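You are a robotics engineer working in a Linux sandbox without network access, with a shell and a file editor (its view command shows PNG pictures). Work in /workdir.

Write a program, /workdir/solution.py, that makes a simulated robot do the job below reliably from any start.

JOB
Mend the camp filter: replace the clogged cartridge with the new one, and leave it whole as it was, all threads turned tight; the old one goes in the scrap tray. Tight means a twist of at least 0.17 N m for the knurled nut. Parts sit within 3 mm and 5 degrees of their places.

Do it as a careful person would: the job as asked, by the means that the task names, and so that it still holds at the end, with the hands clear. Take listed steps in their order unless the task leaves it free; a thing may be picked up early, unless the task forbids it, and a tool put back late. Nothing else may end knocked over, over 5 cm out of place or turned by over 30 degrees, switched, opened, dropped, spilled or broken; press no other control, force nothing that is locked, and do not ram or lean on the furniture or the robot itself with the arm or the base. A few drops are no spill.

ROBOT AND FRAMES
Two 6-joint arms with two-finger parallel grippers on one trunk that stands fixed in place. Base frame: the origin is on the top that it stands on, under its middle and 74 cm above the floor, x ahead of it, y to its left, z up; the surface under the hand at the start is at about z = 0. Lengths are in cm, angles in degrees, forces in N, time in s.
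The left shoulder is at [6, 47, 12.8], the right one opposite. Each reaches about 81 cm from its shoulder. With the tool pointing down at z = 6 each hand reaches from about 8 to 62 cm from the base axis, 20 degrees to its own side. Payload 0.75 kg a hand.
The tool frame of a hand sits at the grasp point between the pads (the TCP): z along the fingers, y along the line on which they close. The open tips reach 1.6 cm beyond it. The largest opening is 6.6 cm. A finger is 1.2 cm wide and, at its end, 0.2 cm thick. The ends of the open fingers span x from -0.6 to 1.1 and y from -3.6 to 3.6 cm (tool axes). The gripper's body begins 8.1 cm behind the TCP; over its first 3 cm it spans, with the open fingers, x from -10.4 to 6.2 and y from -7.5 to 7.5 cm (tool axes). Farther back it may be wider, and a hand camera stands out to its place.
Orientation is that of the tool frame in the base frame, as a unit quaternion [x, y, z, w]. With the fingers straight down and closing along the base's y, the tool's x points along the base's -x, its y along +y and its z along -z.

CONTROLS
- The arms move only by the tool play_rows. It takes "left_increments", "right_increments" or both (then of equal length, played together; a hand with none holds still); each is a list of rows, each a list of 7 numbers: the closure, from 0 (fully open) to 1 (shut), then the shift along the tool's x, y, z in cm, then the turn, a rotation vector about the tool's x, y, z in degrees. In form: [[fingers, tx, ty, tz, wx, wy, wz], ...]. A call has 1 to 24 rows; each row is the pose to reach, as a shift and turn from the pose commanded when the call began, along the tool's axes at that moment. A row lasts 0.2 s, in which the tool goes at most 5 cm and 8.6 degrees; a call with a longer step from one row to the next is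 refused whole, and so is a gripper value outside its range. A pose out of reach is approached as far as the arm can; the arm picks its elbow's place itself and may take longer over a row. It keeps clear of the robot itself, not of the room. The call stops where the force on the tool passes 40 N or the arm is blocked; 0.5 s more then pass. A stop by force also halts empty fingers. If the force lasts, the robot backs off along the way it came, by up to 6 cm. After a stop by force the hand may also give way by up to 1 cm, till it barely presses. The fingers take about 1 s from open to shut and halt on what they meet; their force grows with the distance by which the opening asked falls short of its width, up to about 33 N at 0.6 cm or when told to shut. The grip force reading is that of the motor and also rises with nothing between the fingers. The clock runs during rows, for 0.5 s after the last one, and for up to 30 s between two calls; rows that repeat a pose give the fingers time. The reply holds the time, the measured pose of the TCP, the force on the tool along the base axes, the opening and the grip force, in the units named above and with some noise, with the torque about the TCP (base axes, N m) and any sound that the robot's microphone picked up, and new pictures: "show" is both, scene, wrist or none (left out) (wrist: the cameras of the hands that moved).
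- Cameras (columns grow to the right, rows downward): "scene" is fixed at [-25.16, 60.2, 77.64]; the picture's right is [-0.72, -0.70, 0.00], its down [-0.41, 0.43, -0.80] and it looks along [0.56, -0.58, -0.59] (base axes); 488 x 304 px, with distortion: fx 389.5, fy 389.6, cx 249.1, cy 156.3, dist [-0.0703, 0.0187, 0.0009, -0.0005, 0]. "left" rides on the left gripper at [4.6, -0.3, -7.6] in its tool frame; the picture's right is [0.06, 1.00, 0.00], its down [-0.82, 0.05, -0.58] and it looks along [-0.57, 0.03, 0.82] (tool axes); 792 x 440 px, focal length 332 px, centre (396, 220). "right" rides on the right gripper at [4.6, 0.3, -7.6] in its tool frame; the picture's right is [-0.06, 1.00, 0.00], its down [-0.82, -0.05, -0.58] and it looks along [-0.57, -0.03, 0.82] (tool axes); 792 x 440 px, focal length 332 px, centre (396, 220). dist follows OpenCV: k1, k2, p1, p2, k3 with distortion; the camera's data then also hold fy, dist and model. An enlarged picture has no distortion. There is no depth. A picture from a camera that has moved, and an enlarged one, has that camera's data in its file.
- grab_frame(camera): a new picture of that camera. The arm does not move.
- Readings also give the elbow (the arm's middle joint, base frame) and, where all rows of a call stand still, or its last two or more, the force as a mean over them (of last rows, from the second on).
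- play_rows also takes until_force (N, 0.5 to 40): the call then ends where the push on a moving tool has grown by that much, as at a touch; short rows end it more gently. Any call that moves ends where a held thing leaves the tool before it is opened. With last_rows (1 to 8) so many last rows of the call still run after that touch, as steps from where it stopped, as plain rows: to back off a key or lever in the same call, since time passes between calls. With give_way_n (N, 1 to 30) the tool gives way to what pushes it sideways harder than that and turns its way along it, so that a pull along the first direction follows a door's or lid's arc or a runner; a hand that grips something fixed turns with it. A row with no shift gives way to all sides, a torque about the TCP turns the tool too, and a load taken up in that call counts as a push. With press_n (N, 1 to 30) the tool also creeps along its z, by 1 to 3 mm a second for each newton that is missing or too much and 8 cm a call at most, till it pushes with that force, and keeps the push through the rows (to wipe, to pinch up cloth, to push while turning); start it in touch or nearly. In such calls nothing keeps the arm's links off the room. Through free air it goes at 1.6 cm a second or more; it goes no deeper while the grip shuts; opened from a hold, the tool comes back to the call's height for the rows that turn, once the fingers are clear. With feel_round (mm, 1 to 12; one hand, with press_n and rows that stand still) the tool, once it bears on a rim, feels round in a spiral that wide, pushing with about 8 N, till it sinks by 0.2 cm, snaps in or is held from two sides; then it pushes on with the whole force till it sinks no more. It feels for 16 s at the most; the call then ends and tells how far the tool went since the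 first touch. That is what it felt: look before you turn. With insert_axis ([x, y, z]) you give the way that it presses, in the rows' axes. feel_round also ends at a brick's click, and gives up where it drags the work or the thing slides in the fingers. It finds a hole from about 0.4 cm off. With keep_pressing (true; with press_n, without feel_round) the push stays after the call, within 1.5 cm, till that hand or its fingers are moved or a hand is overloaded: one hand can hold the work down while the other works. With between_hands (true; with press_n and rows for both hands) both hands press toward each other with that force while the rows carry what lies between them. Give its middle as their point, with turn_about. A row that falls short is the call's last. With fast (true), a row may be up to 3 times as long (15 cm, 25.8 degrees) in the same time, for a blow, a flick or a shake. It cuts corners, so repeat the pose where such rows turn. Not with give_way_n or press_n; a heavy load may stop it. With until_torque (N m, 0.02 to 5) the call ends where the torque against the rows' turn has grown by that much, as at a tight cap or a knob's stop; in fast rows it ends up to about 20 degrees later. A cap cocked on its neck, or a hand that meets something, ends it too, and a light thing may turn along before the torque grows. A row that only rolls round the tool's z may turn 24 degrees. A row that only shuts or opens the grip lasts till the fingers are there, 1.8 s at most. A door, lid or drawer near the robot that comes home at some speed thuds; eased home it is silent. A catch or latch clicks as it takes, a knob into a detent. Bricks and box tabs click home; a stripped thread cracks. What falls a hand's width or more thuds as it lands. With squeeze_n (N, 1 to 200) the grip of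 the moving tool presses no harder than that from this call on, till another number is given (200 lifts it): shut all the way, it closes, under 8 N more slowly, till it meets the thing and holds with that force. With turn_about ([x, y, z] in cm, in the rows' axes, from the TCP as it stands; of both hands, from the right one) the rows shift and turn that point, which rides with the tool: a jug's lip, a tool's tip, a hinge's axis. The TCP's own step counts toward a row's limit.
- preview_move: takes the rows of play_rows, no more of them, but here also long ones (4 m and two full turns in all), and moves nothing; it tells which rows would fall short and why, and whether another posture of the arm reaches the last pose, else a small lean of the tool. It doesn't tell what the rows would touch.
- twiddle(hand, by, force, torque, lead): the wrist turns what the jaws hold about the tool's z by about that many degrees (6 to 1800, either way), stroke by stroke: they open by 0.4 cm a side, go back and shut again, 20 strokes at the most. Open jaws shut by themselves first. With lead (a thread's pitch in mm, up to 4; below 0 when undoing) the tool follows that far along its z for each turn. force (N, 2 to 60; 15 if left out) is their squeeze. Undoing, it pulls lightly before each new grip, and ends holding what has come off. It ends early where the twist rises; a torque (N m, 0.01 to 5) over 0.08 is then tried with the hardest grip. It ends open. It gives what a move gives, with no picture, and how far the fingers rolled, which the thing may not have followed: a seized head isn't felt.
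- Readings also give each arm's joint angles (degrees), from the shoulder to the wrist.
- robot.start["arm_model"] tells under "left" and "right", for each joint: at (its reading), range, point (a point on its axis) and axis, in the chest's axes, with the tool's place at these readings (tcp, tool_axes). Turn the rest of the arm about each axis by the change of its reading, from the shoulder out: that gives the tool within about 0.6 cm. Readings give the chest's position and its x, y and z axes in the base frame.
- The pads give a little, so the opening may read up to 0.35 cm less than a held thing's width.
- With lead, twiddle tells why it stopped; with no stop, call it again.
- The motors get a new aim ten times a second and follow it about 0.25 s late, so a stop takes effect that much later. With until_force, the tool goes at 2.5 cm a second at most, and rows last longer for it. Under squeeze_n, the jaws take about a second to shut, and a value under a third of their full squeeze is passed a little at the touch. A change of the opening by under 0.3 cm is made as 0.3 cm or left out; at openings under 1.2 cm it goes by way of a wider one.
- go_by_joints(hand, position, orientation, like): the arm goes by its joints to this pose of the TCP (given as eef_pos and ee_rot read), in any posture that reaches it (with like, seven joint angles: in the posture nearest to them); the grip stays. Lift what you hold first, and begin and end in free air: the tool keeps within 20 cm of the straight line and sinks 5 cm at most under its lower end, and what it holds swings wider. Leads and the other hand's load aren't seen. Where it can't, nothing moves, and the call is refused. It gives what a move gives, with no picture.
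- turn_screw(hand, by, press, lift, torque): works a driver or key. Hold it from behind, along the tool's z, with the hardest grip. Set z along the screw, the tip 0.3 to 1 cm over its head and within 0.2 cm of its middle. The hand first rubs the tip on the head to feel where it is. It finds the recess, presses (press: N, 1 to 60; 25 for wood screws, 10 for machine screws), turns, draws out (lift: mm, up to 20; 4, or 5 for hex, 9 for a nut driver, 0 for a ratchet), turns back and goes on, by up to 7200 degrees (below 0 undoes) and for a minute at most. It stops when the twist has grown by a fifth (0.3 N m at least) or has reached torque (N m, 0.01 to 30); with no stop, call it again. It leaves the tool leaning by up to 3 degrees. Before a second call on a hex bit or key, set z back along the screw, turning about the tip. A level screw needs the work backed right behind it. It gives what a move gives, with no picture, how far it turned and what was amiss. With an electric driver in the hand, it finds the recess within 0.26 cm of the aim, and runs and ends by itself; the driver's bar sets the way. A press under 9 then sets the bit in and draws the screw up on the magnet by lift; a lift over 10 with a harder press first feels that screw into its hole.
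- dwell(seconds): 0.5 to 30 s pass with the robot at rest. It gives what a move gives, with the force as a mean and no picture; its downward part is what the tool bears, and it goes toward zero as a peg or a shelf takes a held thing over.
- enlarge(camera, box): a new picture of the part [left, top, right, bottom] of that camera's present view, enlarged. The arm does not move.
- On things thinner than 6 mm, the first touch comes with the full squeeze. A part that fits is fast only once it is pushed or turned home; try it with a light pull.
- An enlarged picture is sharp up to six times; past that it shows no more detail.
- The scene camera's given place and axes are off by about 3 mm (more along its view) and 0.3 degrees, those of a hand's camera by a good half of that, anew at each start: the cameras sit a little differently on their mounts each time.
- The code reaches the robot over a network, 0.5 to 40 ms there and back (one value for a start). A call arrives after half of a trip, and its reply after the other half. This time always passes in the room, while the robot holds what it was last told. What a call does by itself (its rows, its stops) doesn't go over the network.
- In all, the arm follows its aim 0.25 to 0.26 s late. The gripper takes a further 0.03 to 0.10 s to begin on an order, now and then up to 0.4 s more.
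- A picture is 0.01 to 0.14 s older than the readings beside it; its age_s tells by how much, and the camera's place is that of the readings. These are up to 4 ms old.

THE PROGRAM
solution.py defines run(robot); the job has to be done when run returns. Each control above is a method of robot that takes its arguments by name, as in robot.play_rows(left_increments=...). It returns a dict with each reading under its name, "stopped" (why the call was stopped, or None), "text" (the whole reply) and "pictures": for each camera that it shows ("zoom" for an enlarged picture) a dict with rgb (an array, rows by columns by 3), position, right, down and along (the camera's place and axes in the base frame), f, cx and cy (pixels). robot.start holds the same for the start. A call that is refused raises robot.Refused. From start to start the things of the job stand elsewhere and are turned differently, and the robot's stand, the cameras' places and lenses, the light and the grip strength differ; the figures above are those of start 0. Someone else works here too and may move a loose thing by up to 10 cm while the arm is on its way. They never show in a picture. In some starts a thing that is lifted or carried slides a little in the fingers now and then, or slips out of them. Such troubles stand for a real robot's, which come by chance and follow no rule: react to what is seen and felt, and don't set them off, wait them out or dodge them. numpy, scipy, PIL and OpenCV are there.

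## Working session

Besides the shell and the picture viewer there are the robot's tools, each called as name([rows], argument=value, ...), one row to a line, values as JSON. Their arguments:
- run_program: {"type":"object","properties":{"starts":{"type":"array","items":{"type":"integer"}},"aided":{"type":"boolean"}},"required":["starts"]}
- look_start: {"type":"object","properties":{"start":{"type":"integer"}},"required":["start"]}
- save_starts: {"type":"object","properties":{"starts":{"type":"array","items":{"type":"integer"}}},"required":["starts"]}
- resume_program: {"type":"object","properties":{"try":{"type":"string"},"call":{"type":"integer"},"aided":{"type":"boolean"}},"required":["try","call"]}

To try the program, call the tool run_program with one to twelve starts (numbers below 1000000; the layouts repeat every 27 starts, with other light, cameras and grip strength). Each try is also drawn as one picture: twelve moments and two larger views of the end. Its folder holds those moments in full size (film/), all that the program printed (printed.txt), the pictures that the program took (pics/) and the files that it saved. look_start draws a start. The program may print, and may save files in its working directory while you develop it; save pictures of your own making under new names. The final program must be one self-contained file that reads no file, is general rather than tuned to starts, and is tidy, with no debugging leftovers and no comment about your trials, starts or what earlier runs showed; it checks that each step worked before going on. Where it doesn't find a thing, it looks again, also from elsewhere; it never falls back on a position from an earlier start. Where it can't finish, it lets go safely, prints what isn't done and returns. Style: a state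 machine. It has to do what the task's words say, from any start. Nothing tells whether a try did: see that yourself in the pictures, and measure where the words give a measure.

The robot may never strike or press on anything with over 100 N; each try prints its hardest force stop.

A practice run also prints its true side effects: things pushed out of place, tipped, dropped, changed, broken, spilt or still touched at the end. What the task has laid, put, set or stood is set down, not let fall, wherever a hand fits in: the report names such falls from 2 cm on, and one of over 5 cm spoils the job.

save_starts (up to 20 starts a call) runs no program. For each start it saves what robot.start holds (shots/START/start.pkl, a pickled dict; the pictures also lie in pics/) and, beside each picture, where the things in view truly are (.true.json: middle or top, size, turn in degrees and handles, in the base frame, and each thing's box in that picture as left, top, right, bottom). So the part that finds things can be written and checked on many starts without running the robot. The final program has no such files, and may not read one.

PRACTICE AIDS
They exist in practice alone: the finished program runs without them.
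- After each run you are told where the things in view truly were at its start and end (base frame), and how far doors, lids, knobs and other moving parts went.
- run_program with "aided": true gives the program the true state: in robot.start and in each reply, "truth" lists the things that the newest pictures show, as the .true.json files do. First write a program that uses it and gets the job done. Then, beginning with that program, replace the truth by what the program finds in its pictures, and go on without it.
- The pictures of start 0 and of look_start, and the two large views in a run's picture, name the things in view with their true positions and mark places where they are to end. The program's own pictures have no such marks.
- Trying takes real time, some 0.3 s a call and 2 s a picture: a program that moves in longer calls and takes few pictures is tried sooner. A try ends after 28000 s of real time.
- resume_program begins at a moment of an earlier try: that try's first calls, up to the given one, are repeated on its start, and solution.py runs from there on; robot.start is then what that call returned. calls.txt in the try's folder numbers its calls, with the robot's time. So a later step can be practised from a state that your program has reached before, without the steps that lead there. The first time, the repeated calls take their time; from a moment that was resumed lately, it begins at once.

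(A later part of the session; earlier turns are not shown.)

View /workdir/pics/m.png

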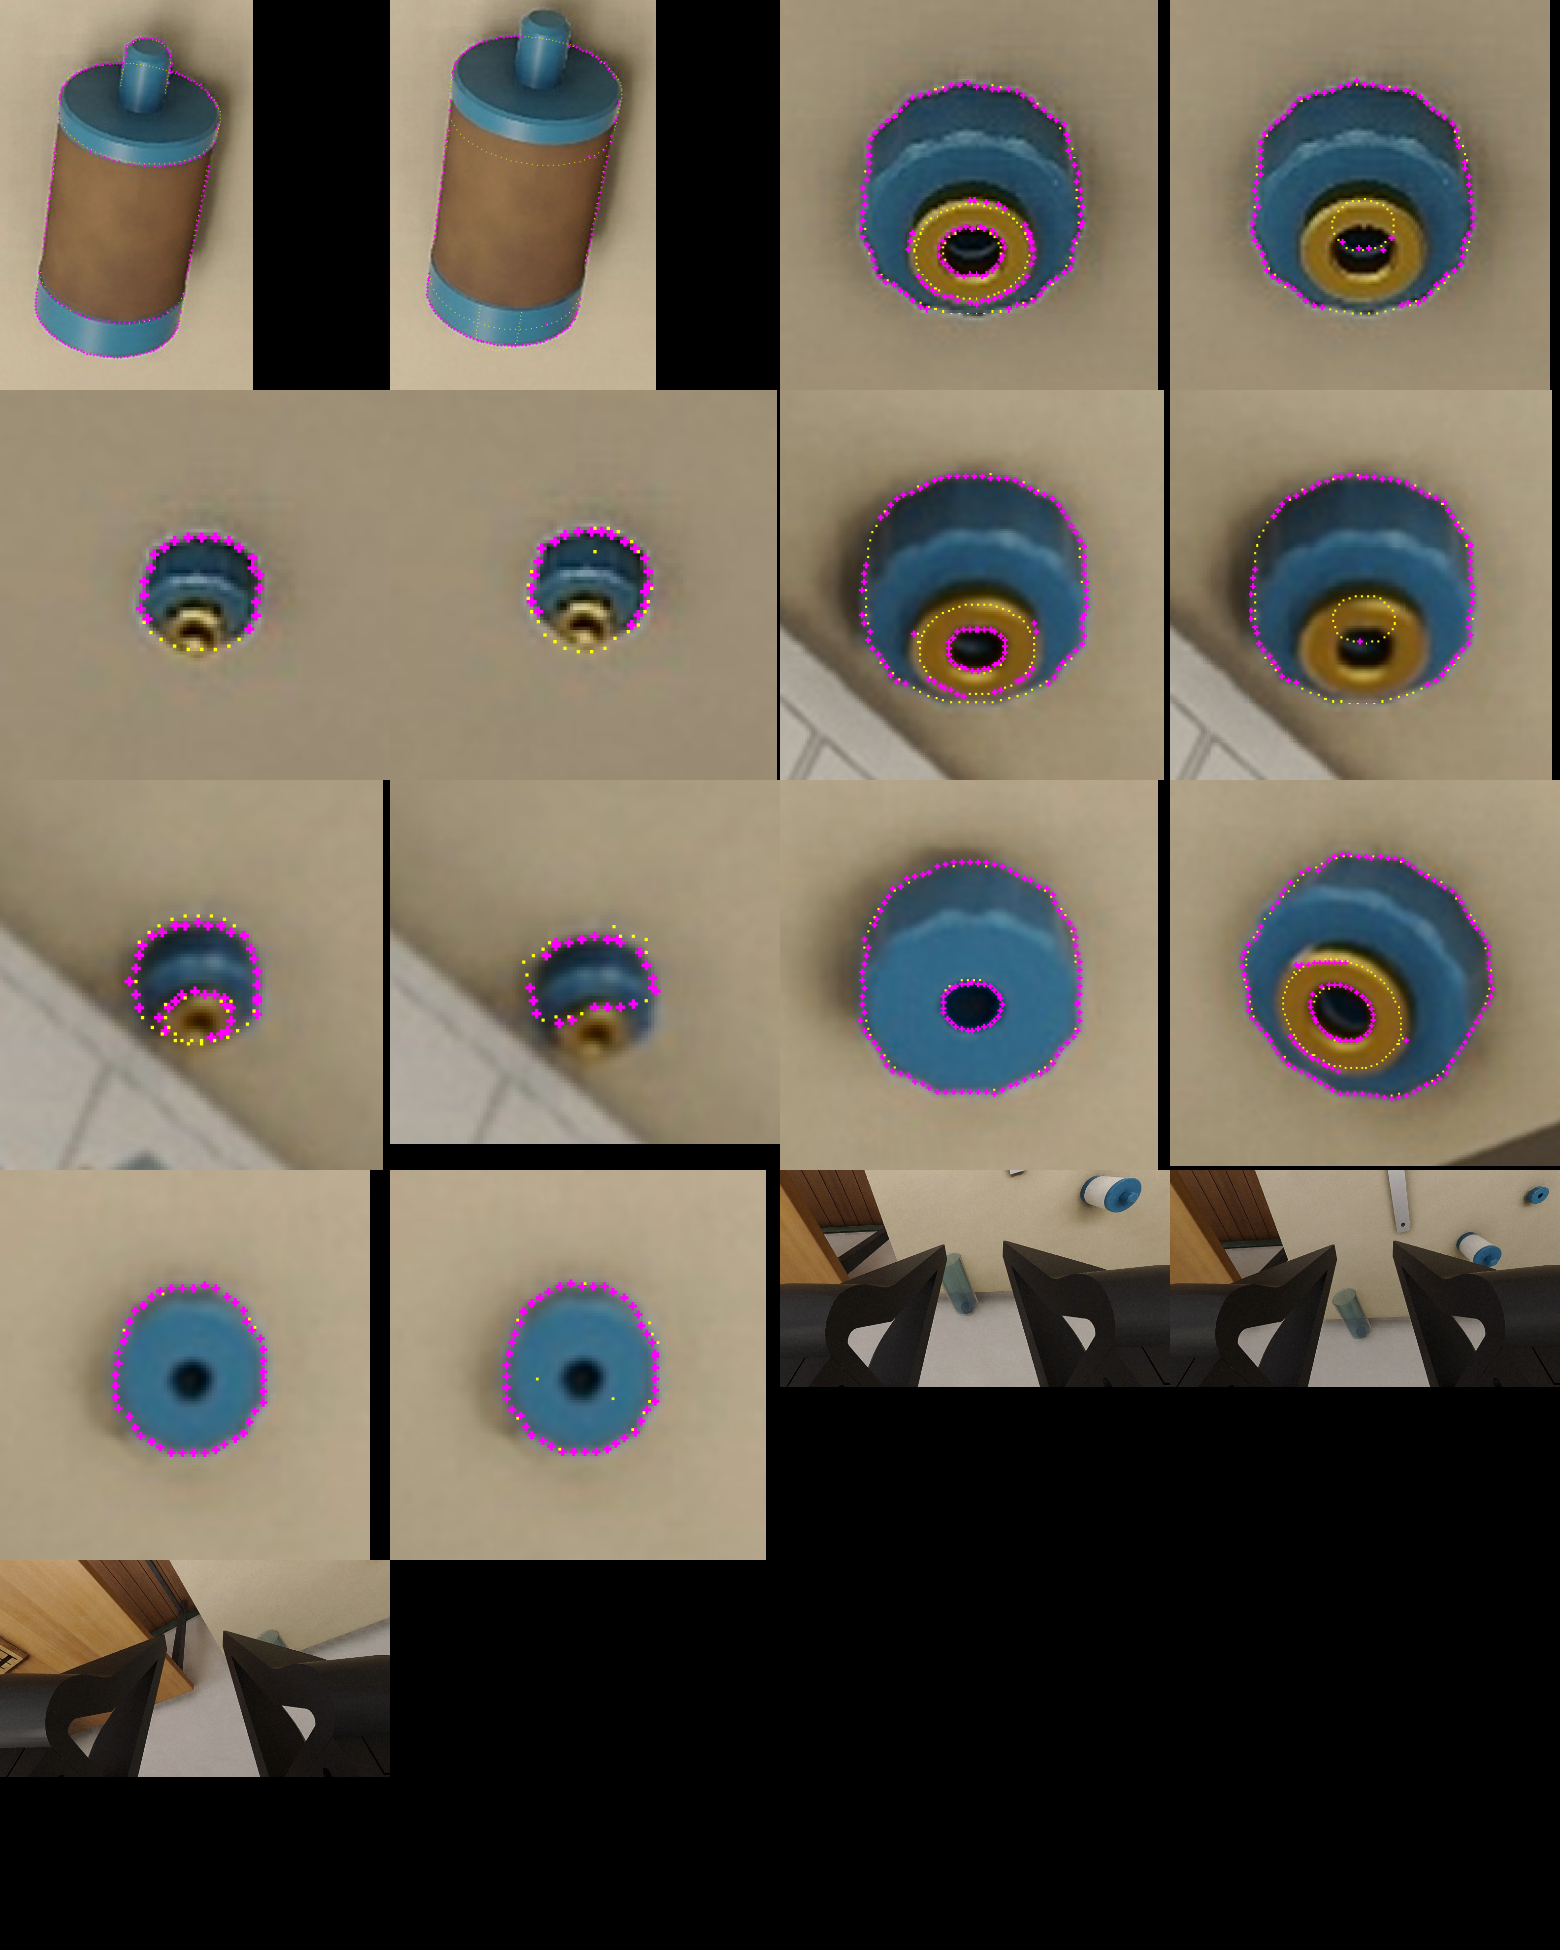

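```bash
cd /workdir; wc -l src/*.py; cat src/a_geom.py src/b_vision.py
```

```text
  159 src/a_geom.py
  178 src/b2_models.py
  365 src/b_vision.py
  342 src/c_arm.py
   90 src/d_room.py
  545 src/e_work.py
  364 src/f_job.py
 2043 total
from collections import namedtuple

import cv2
import numpy as np
from scipy.spatial.transform import Rotation

UP = np.array([0.0, 0.0, 1.0])


class Trouble(Exception):
    """A step did not work out."""


# ---------------------------------------------------------------- geometry (cm, degrees)

def turn(rotvec):
    return cv2.Rodrigues(np.radians(np.asarray(rotvec, float)))[0]


def rotvec(R):
    return Rotation.from_matrix(R).as_rotvec(degrees=True)


def about_y(angle):
    c, s = np.cos(np.radians(angle)), np.sin(np.radians(angle))
    return np.array([[c, 0, s], [0, 1, 0], [-s, 0, c]])


def about_z(angle):
    c, s = np.cos(np.radians(angle)), np.sin(np.radians(angle))
    return np.array([[c, -s, 0], [s, c, 0], [0, 0, 1]])


def unit(v):
    return v / np.linalg.norm(v, axis=-1, keepdims=True)


def wrap(angle, period=360.0):
    return (angle + period / 2) % period - period / 2


def heading(v):
    return float(np.degrees(np.arctan2(v[1], v[0])))


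def towards(angle):
    return about_z(angle)[:, 0]


def flat(v):
    return np.array([v[0], v[1], 0.0])


def span(v):
    return float(np.hypot(v[0], v[1]))


def angle_between(a, b):
    return float(np.degrees(np.arctan2(np.linalg.norm(np.cross(a, b)), a @ b)))


def swing(a, b):
    """The least rotation that takes direction a to direction b."""
    axis = np.cross(a, b)
    return turn(axis / (np.linalg.norm(axis) + 1e-12) * angle_between(a, b))


class Pose:
    """A place and an orientation."""

    def __init__(self, p=(0, 0, 0), R=np.eye(3)):
        self.p, self.R = np.array(p, float), np.array(R, float)

    def __matmul__(self, other):
        return Pose(self.p + self.R @ other.p, self.R @ other.R)

    def __call__(self, points):
        return np.asarray(points, float) @ self.R.T + self.p

    @property
    def axis(self):
        return self.R[:, 2]

    @property
    def tilt(self):
        return angle_between(self.axis, UP)

    @property
    def yaw(self):
        return heading(self.R[:, 0])

    def inverse(self):
        return Pose(-self.R.T @ self.p, self.R.T)

    def shifted(self, by):
        return Pose(self.p + by, self.R)

    def raised(self, by):
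        return self.shifted(UP * by)

    def nudged(self, x):
        """Shifted by x[:3] and turned about its own origin by x[3:], both along the world's axes."""
        return Pose(self.p + x[:3], turn(x[3:]) @ self.R)

    def to(self, other):
        """The nudge that leads to the other pose."""
        return np.r_[other.p - self.p, rotvec(other.R @ self.R.T)]


def covariance(spread, R):
    """The covariance of a nudge whose standard deviations are given along and about these axes."""
    axes = np.kron(np.eye(2), R) * spread
    return axes @ axes.T


def upright(point, yaw=0.0):
    return Pose(point, about_z(yaw))


def pointing_down(yaw, lean=0.0):
    """Tool axes with the hand's camera looking towards yaw, and the fingers leaning that way."""
    return about_z(yaw) @ about_y(180 - lean)


# ---------------------------------------------------------------- arm kinematics

UPPER_ARM = np.array([5.955, 0.0, 30.0])
FOREARM, HAND = 30.0, 19.97
JOINT_LOW = np.array([-170, -100, 28, -170, -100, -172])
JOINT_HIGH = np.array([170, 67, 152, 170, 122, 172])


def forward(q):
    """Tool pose seen from the shoulder, and its Jacobian (cm and degrees per degree)."""
    R, point = np.eye(3), np.zeros(3)
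    axes, points = [], []
    links = (0 * UP, UPPER_ARM, FOREARM * UP, 0 * UP, 0 * UP, HAND * UP)
    for angle, column, link in zip(q, (2, 1, 1, 2, 1, 2), links):
        axes.append(R[:, column])
        points.append(point)
        R = R @ (about_z(angle) if column == 2 else about_y(angle))
        point = point + R @ link
    axes = np.array(axes)
    return Pose(point, R), np.vstack([np.radians(np.cross(axes, point - np.array(points))).T, axes.T])


def inverse(pose):
    """Joint angles (elbow up) for a tool pose seen from the shoulder; None if it is too far."""
    wrist = pose.p - HAND * pose.axis
    upper, far = np.linalg.norm(UPPER_ARM), np.linalg.norm(wrist)
    if not 5 < far < upper + FOREARM:
        return None
    bend = np.degrees(np.arccos((far ** 2 - upper ** 2 - FOREARM ** 2) / (2 * upper * FOREARM)))
    inner = np.degrees(np.arccos((far ** 2 + upper ** 2 - FOREARM ** 2) / (2 * upper * far)))
    kink = heading(UPPER_ARM[[2, 0]])
    q = [heading(wrist), heading([wrist[2], span(wrist)]) - inner - kink, bend + kink]
    M = (about_z(q[0]) @ about_y(q[1] + q[2])).T @ pose.R
    return np.array(q + [heading(M[:, 2]), heading([M[2, 2], span(M[:, 2])]), heading([-M[2, 0], M[2, 1]])])


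# ---------------------------------------------------------------- pictures and edges

TABLE_COLOUR = np.array([180.0, 165.0, 138.0])


def table_gain(images):
    """The factors that give the table, which fills most of these pictures, its standard colour."""
    colours = np.vstack([image[::4, ::4].reshape(-1, 3) for image in images])
    colours = colours[colours.sum(1) > 0.6 * np.percentile(colours.sum(1), 90)]
    hues = np.c_[blueness(colours), redness(colours)]
    usual = np.median(hues[hues[:, 0] < np.percentile(hues[:, 0], 70)], axis=0)
    return TABLE_COLOUR / np.median(colours[np.abs(hues - usual).max(1) < 0.015], axis=0)


class View:
    """A picture with the best known pose of its camera."""

    def __init__(self, picture, gain=1.0):
        self.image = (np.asarray(picture["rgb"]) * gain).astype(np.float32)
        self.f = picture["f"]
        self.centre = np.array([picture["cx"], picture["cy"]]) - 0.5
        axes = np.array([picture["right"], picture["down"], picture["along"]]).T
        self.camera = Pose(picture["position"], Rotation.from_matrix(axes).as_matrix())
        self.hidden = np.zeros(self.image.shape[:2], np.uint8)

    def project(self, points):
        d = (np.asarray(points, float) - self.camera.p) @ self.camera.R
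        return self.centre + self.f * d[..., :2] / np.maximum(d[..., 2:], 0.5)

    def depth(self, points):
        return (points - self.camera.p) @ self.camera.axis

    def scale(self, point):
        """Pixels to the cm at a point."""
        return self.f / max(self.depth(point), 3)

    def on_level(self, pixels, z):
        """Where the rays through these pixels meet the level z."""
        q = (np.asarray(pixels, float) - self.centre) / self.f
        rays = np.concatenate([q, np.ones_like(q[..., :1])], -1) @ self.camera.R.T
        return self.camera.p + rays * (z - self.camera.p[2]) / np.minimum(rays[..., 2:], -1e-3)

    def colours(self, pixels):
        pixels = pixels.astype(np.float32)
        return cv2.remap(self.image, pixels[..., 0], pixels[..., 1], cv2.INTER_LINEAR, borderValue=(np.nan,) * 3)

    def cover(self, clouds, margin=3):
        """The mask of what is hidden, with the outlines of these point clouds added."""
        mask = self.hidden.copy()
        for cloud in clouds:
            cloud = cloud[self.depth(cloud) > 0.5]
            if len(cloud) > 2:
                hull = cv2.convexHull(np.round(self.project(cloud)).astype(np.int32))
                cv2.fillConvexPoly(mask, hull, 1)
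                cv2.polylines(mask, [hull], True, 1, 2 * margin + 1)
        return mask

    def patches(self, test, z, blockers=()):
        """The patches of one colour, laid on the level z: (pose along the long side, area) of each."""
        mask = test(cv2.GaussianBlur(self.image, (0, 0), 1)) & (self.cover(blockers) == 0)
        mask = cv2.morphologyEx(mask.astype(np.uint8), cv2.MORPH_CLOSE, np.ones((5, 5), np.uint8))
        mask = cv2.morphologyEx(mask, cv2.MORPH_OPEN, np.ones((3, 3), np.uint8))
        for contour in cv2.findContours(mask, cv2.RETR_EXTERNAL, cv2.CHAIN_APPROX_SIMPLE)[0]:
            rim = cv2.convexHull(self.on_level(contour[:, 0], z)[:, :2].astype(np.float32))
            middle, (length, width), angle = cv2.minAreaRect(rim)
            pose = Pose([*middle, 0], about_z(angle + 90 * (width > length)))
            if span(pose.p - self.camera.p) < 2.5 * (self.camera.p[2] - z):
                yield pose, cv2.contourArea(rim)

    def shows(self, pixels, mask):
        height, width = mask.shape
        u, v = np.moveaxis(np.round(pixels).astype(int), -1, 0)
        within = (u > 3) & (u < width - 4) & (v > 3) & (v < height - 4)
        return within & (mask[np.clip(v, 0, height - 1), np.clip(u, 0, width - 1)] == 0)


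def blueness(c):
    return (c[..., 2] - c[..., 0]) / (c.sum(-1) + 20)


def redness(c):
    return (c[..., 0] - c[..., 1]) / (c.sum(-1) + 20)


def greenness(c):
    return (c[..., 1] - np.maximum(c[..., 0], c[..., 2])) / (c.sum(-1) + 20)


def tint(c):
    return (c.max(-1) - c.min(-1)) / (c.sum(-1) + 20)


def is_blue(c):
    return blueness(c) > 0.1


def is_bluish(c):
    return blueness(c) > 0.04


def is_red(c):
    return redness(c) > 0.24


def is_green(c):
    return greenness(c) > 0.06


def is_grey(c):
    return (tint(c) < 0.035) & (c.sum(-1) > 0.4 * TABLE_COLOUR.sum())


def is_dark(c):
    return (tint(c) < 0.08) & (c.sum(-1) < 0.42 * TABLE_COLOUR.sum())


def is_table(c):
    hue = (np.abs(blueness(c) - blueness(TABLE_COLOUR)) < 0.03) & (np.abs(redness(c) - redness(TABLE_COLOUR)) < 0.02)
    return hue & (c.sum(-1) > 0.55 * TABLE_COLOUR.sum())


# Edge tests: how well the colours on the two sides of an edge suit it.
# 1 or more is a clear edge; nan means that no edge could be seen against this background.

def darker(inside, outside):
    return np.log((outside.sum(-1) + 15) / (inside.sum(-1) + 15)) / 0.7


def dimmer(inside, outside):
    return 8 * darker(inside, outside)


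def blacker(inside, outside):
    return np.where(inside.sum(-1) < 0.65 * TABLE_COLOUR.sum(), 1.5 * darker(inside, outside), 0)


def as_black(inside, outside):
    return np.where(is_dark(outside), np.nan, blacker(inside, outside))


def bluer(inside, outside):
    gain = (blueness(inside) - np.maximum(blueness(outside), -0.02)) / 0.12
    return np.where(blueness(inside) > 0.06, np.where(is_blue(outside), np.nan, gain), 0)


def deeper(inside, outside):
    gain = (blueness(inside) - blueness(outside)) / 0.09
    return np.where(blueness(inside) > 0.06, np.where(blueness(outside) > 0.16, np.nan, gain), 0)


def warmer(inside, outside):
    gain = np.log((inside[..., 0] + 10) / (outside[..., 0] + 10)) / 0.5 + (blueness(outside) - blueness(inside)) / 0.2
    return np.where(blueness(inside) < -0.015, gain, 0)


def brassier(inside, outside):
    return np.where(blueness(inside) < -0.16, (blueness(outside) - blueness(inside)) / 0.12, 0)


def redder(inside, outside):
    return np.where(redness(inside) > 0.18, (redness(inside) - redness(outside)) / 0.16, 0)


def greener(inside, outside):
    return (greenness(inside) - np.maximum(greenness(outside), -0.01)) / 0.08


def greyer(inside, outside):
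    return np.where(inside.sum(-1) > 0.3 * TABLE_COLOUR.sum(), (np.minimum(tint(outside), 0.08) - tint(inside)) / 0.04, 0)


def differs(inside, outside):
    return np.abs(np.log((inside + 8) / (outside + 8))).max(-1) / 0.15


def plainer(inside, outside):
    return np.where(tint(inside) < 0.05, np.maximum(greyer(inside, outside), 0.7 * differs(inside, outside)), 0)


def shadier(inside, outside):
    return 4 * darker(inside, outside)


def reverse(test):
    return lambda inside, outside: test(outside, inside)


def find_edges(view, pixels, normals, reach, test):
    """Along each normal, the nearest step that passes the test; whether there is one; whether one should show."""
    steps = np.arange(-reach - 3, reach + 3.01, 0.5)
    profile = view.colours(pixels[:, None] + steps[None, :, None] * normals[:, None])
    at = [profile[:, k:k + len(steps) - 12] for k in range(13)]
    score = test((at[1] + at[3] + at[4]) / 3, (at[8] + at[9] + at[11]) / 3)
    blind, score = np.isnan(score[:, score.shape[1] // 2]), np.nan_to_num(score, nan=-1)
    slope = np.nan_to_num(np.linalg.norm(at[4] - at[8], axis=-1))
    slope /= slope.max(1, keepdims=True) + 1e-6
    best = (np.minimum(score, 1) + 0.3 * slope - 0.3 * np.abs(steps[6:-6]) / reach).argmax(1)
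    found = score[np.arange(len(pixels)), best] > 0.5
    offset = steps[6:-6][best]
    fine = np.arange(-2.5, 2.51, 0.5)
    for _ in range(2):
        profile = view.colours(pixels[:, None] + (offset[:, None] + fine)[..., None] * normals[:, None])
        step = profile[:, :2].mean(1) - profile[:, -2:].mean(1)
        slope = np.einsum("nsc,nc->ns", profile[:, :-1] - profile[:, 1:], step)
        slope = np.clip(slope - 0.3 * slope.max(1, keepdims=True), 0, None)
        offset = offset + np.nan_to_num(slope @ (fine[1:] - 0.25) / (slope.sum(1) + 1e-9))
    return pixels + offset[:, None] * normals, found, found | ~blind


def circle(radius, z, count=48, centre=(0, 0)):
    a = np.arange(count) * 2 * np.pi / count
    return np.c_[centre[0] + radius * np.cos(a), centre[1] + radius * np.sin(a), np.full(count, z)]


def lathe(*profile):
    return np.vstack([circle(radius, z) for radius, z in profile])


def box(half_x, half_y, low, high):
    return np.array([[x, y, z] for x in (-half_x, half_x) for y in (-half_y, half_y) for z in (low, high)], float)


def rounded_box(half_x, half_y, low, high, radius):
    angles = np.radians(np.linspace(0, 90, 5))
    ball = np.array([[np.cos(e) * np.cos(a), np.cos(e) * np.sin(a), np.sin(e)] for e in angles for a in angles])
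    corners = box(half_x - radius, half_y - radius, low + radius, high - radius)
    return np.vstack([c + radius * ball * np.sign(c - corners.mean(0)) for c in corners])


class Outline:
    """The silhouette of a convex cloud of points.

    keep picks the stretches that are to be used; under so many pixels a cm (detail) it is left out;
    nothing but the fingers can hide one that is on top.
    """

    def __init__(self, cloud, test, keep=None, step=3, detail=0, on_top=False):
        self.cloud, self.test, self.keep, self.step, self.detail, self.on_top = cloud, test, keep, step, detail, on_top

    def shifted(self, by):
        return Outline(self.cloud + by, self.test, self.keep, self.step, self.detail, self.on_top)

    def trace(self, view, pose):
        """Points on the edge in the thing's own frame, and their outward normals in the picture."""
        world = pose(self.cloud)
        pixels, depth = view.project(world), np.maximum(view.depth(world), 0.5)
        a = cv2.convexHull(pixels.astype(np.float32), returnPoints=False).ravel()
        b = np.roll(a, -1)
        side = pixels[b] - pixels[a]
        length = np.linalg.norm(side, axis=1)
        run = np.r_[0, np.cumsum(length)]
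        s = np.arange(0, run[-1] - 1e-3, max(self.step, run[-1] / 500))
        k = np.searchsorted(run, s, "right") - 1
        t = (s - run[k]) / length[k]
        t = (t * depth[a[k]] / (t * depth[a[k]] + (1 - t) * depth[b[k]]))[:, None]
        points = self.cloud[a[k]] * (1 - t) + self.cloud[b[k]] * t
        normals = side[k][:, ::-1] * [1, -1] / length[k, None]
        keep = np.full(len(points), view.f > self.detail * depth.mean())
        if self.keep:
            keep &= self.keep(points, pose.inverse()(view.camera.p))
        return points[keep], normals[keep]


class Line:
    """A straight edge from a to b; the outside is to the left of it in the picture."""

    def __init__(self, a, b, test, count=10):
        self.points, self.test, self.on_top = np.linspace(a, b, count), test, True

    def trace(self, view, pose):
        ends = view.project(pose(self.points[[0, -1]]))
        return self.points, np.tile(unit(ends[1] - ends[0])[::-1] * [1, -1], (len(self.points), 1))


class Tipped:
    """An edge of a thing that lies in the pose rest."""

    def __init__(self, edge, rest):
        self.edge, self.rest, self.test, self.on_top = edge, rest, edge.test, False

    def trace(self, view, pose):
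        points, normals = self.edge.trace(view, pose @ self.rest)
        return self.rest(points), normals


class Sighting:
    """The outcome of a fit: the pose, what the picture told about it, and how well the edges agreed."""

    def __init__(self, pose, information, matched, expected, pixels):
        self.pose, self.information, self.matched, self.pixels = pose, information, matched, pixels
        self.expected, self.share = expected, matched / max(expected, 1)
        self.sure = matched >= 20 and self.share > 0.45


def traced(view, edges, pose, mask):
    """For each edge, those of its points that are in sight, with their pixels and normals."""
    for edge in edges:
        points, normals = edge.trace(view, pose)
        pixels = view.project(pose(points))
        shown = view.shows(pixels, view.hidden if edge.on_top else mask)
        if shown.any():
            yield edge, points[shown], pixels[shown], normals[shown]


def best_shift(view, edges, pose, mask, reach):
    """The shift in the picture at which most edges pass their tests."""
    steps = np.arange(-reach, reach + 1, max(1.5, reach / 24))
    shifts = np.stack(np.meshgrid(steps, steps), -1).reshape(-1, 2)
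    total = -0.01 * np.linalg.norm(shifts, axis=1)
    gap = max(2.0, steps[1] - steps[0])
    for edge, _, pixels, normals in traced(view, edges, pose, mask):
        pixels, normals = pixels[::2], normals[::2]
        at = pixels[None] + shifts[:, None]
        score = edge.test(view.colours(at - gap * normals), view.colours(at + gap * normals))
        total = total + (np.clip(np.nan_to_num(score), 0, 1) * view.shows(at, view.hidden)).sum(1)
    return shifts[total.argmax()]


def best_lean(view, edges, pose, blockers, reach):
    """The pose, leant about its foot by up to so many degrees, at which most edges pass their tests."""
    steps = np.arange(-reach, reach + 0.01, 0.25)
    leans = np.stack(np.meshgrid(steps, steps, [0.0]), -1).reshape(-1, 3)
    total = -1.5 * np.linalg.norm(leans, axis=1)
    for edge, points, _, normals in traced(view, edges, pose, view.cover(blockers)):
        at = view.project(pose(points) + np.cross(np.radians(leans)[:, None], pose(points) - pose.p))
        score = edge.test(view.colours(at - 2 * normals), view.colours(at + 2 * normals))
        total = total + (np.clip(np.nan_to_num(score), 0, 1) * view.shows(at, view.hidden)).sum(1)
    return pose.nudged(np.r_[0, 0, 0, leans[total.argmax()]])


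def locate(view, edges, guess, spread, blockers=(), search=0, start=None, reaches=(6, 4, 2.5, 2)):
    """Fit a thing's pose to its edges.

    spread: the guess's standard deviations or its covariance; search: how many pixels off it may seem;
    start: the pose to begin with, if not the guess.
    """
    spread = np.asarray(spread, float)
    prior = np.linalg.inv(spread if spread.ndim == 2 else np.diag(spread ** 2))
    mask, pose = view.cover(blockers), start or guess
    x = guess.to(pose)
    shift = best_shift(view, edges, pose, mask, search) if search else np.zeros(2)
    for reach in reaches:
        rows = [(points, normals, *find_edges(view, pixels + shift, normals, reach, edge.test))
                for edge, points, pixels, normals in traced(view, edges, pose, mask)]
        shift = np.zeros(2)
        if not rows:
            return Sighting(guess, np.zeros((6, 6)), 0, 0, np.zeros((0, 2)))
        points, normals, seen, found, due = (np.concatenate(column) for column in zip(*rows))
        points, normals, seen = points[found], normals[found], seen[found]
        noise = 0.3 * np.sqrt(max(len(points) / 15, 1))
        for width in (4 * reach, reach, reach / 3, reach / 4, reach / 4):
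            world = pose(points)
            pixels = view.project(world)
            miss = ((pixels - seen) * normals).sum(1)
            across = np.c_[normals, -(normals * (pixels - view.centre)).sum(1) / view.f]
            pull = across @ view.camera.R.T * (view.f / view.depth(world))[:, None]
            J = np.c_[pull, np.radians(np.cross(world - pose.p, pull))]
            weight = 1 / (1 + (miss / width) ** 2) / noise ** 2
            information = J.T @ (J * weight[:, None])
            x = x - np.linalg.solve(information + prior, J.T @ (weight * miss) + prior @ x)
            pose = guess.nudged(x)
    close = np.abs(miss) < 1.2
    return Sighting(pose, information, int(close.sum()), int(due.sum()), seen[close])
```

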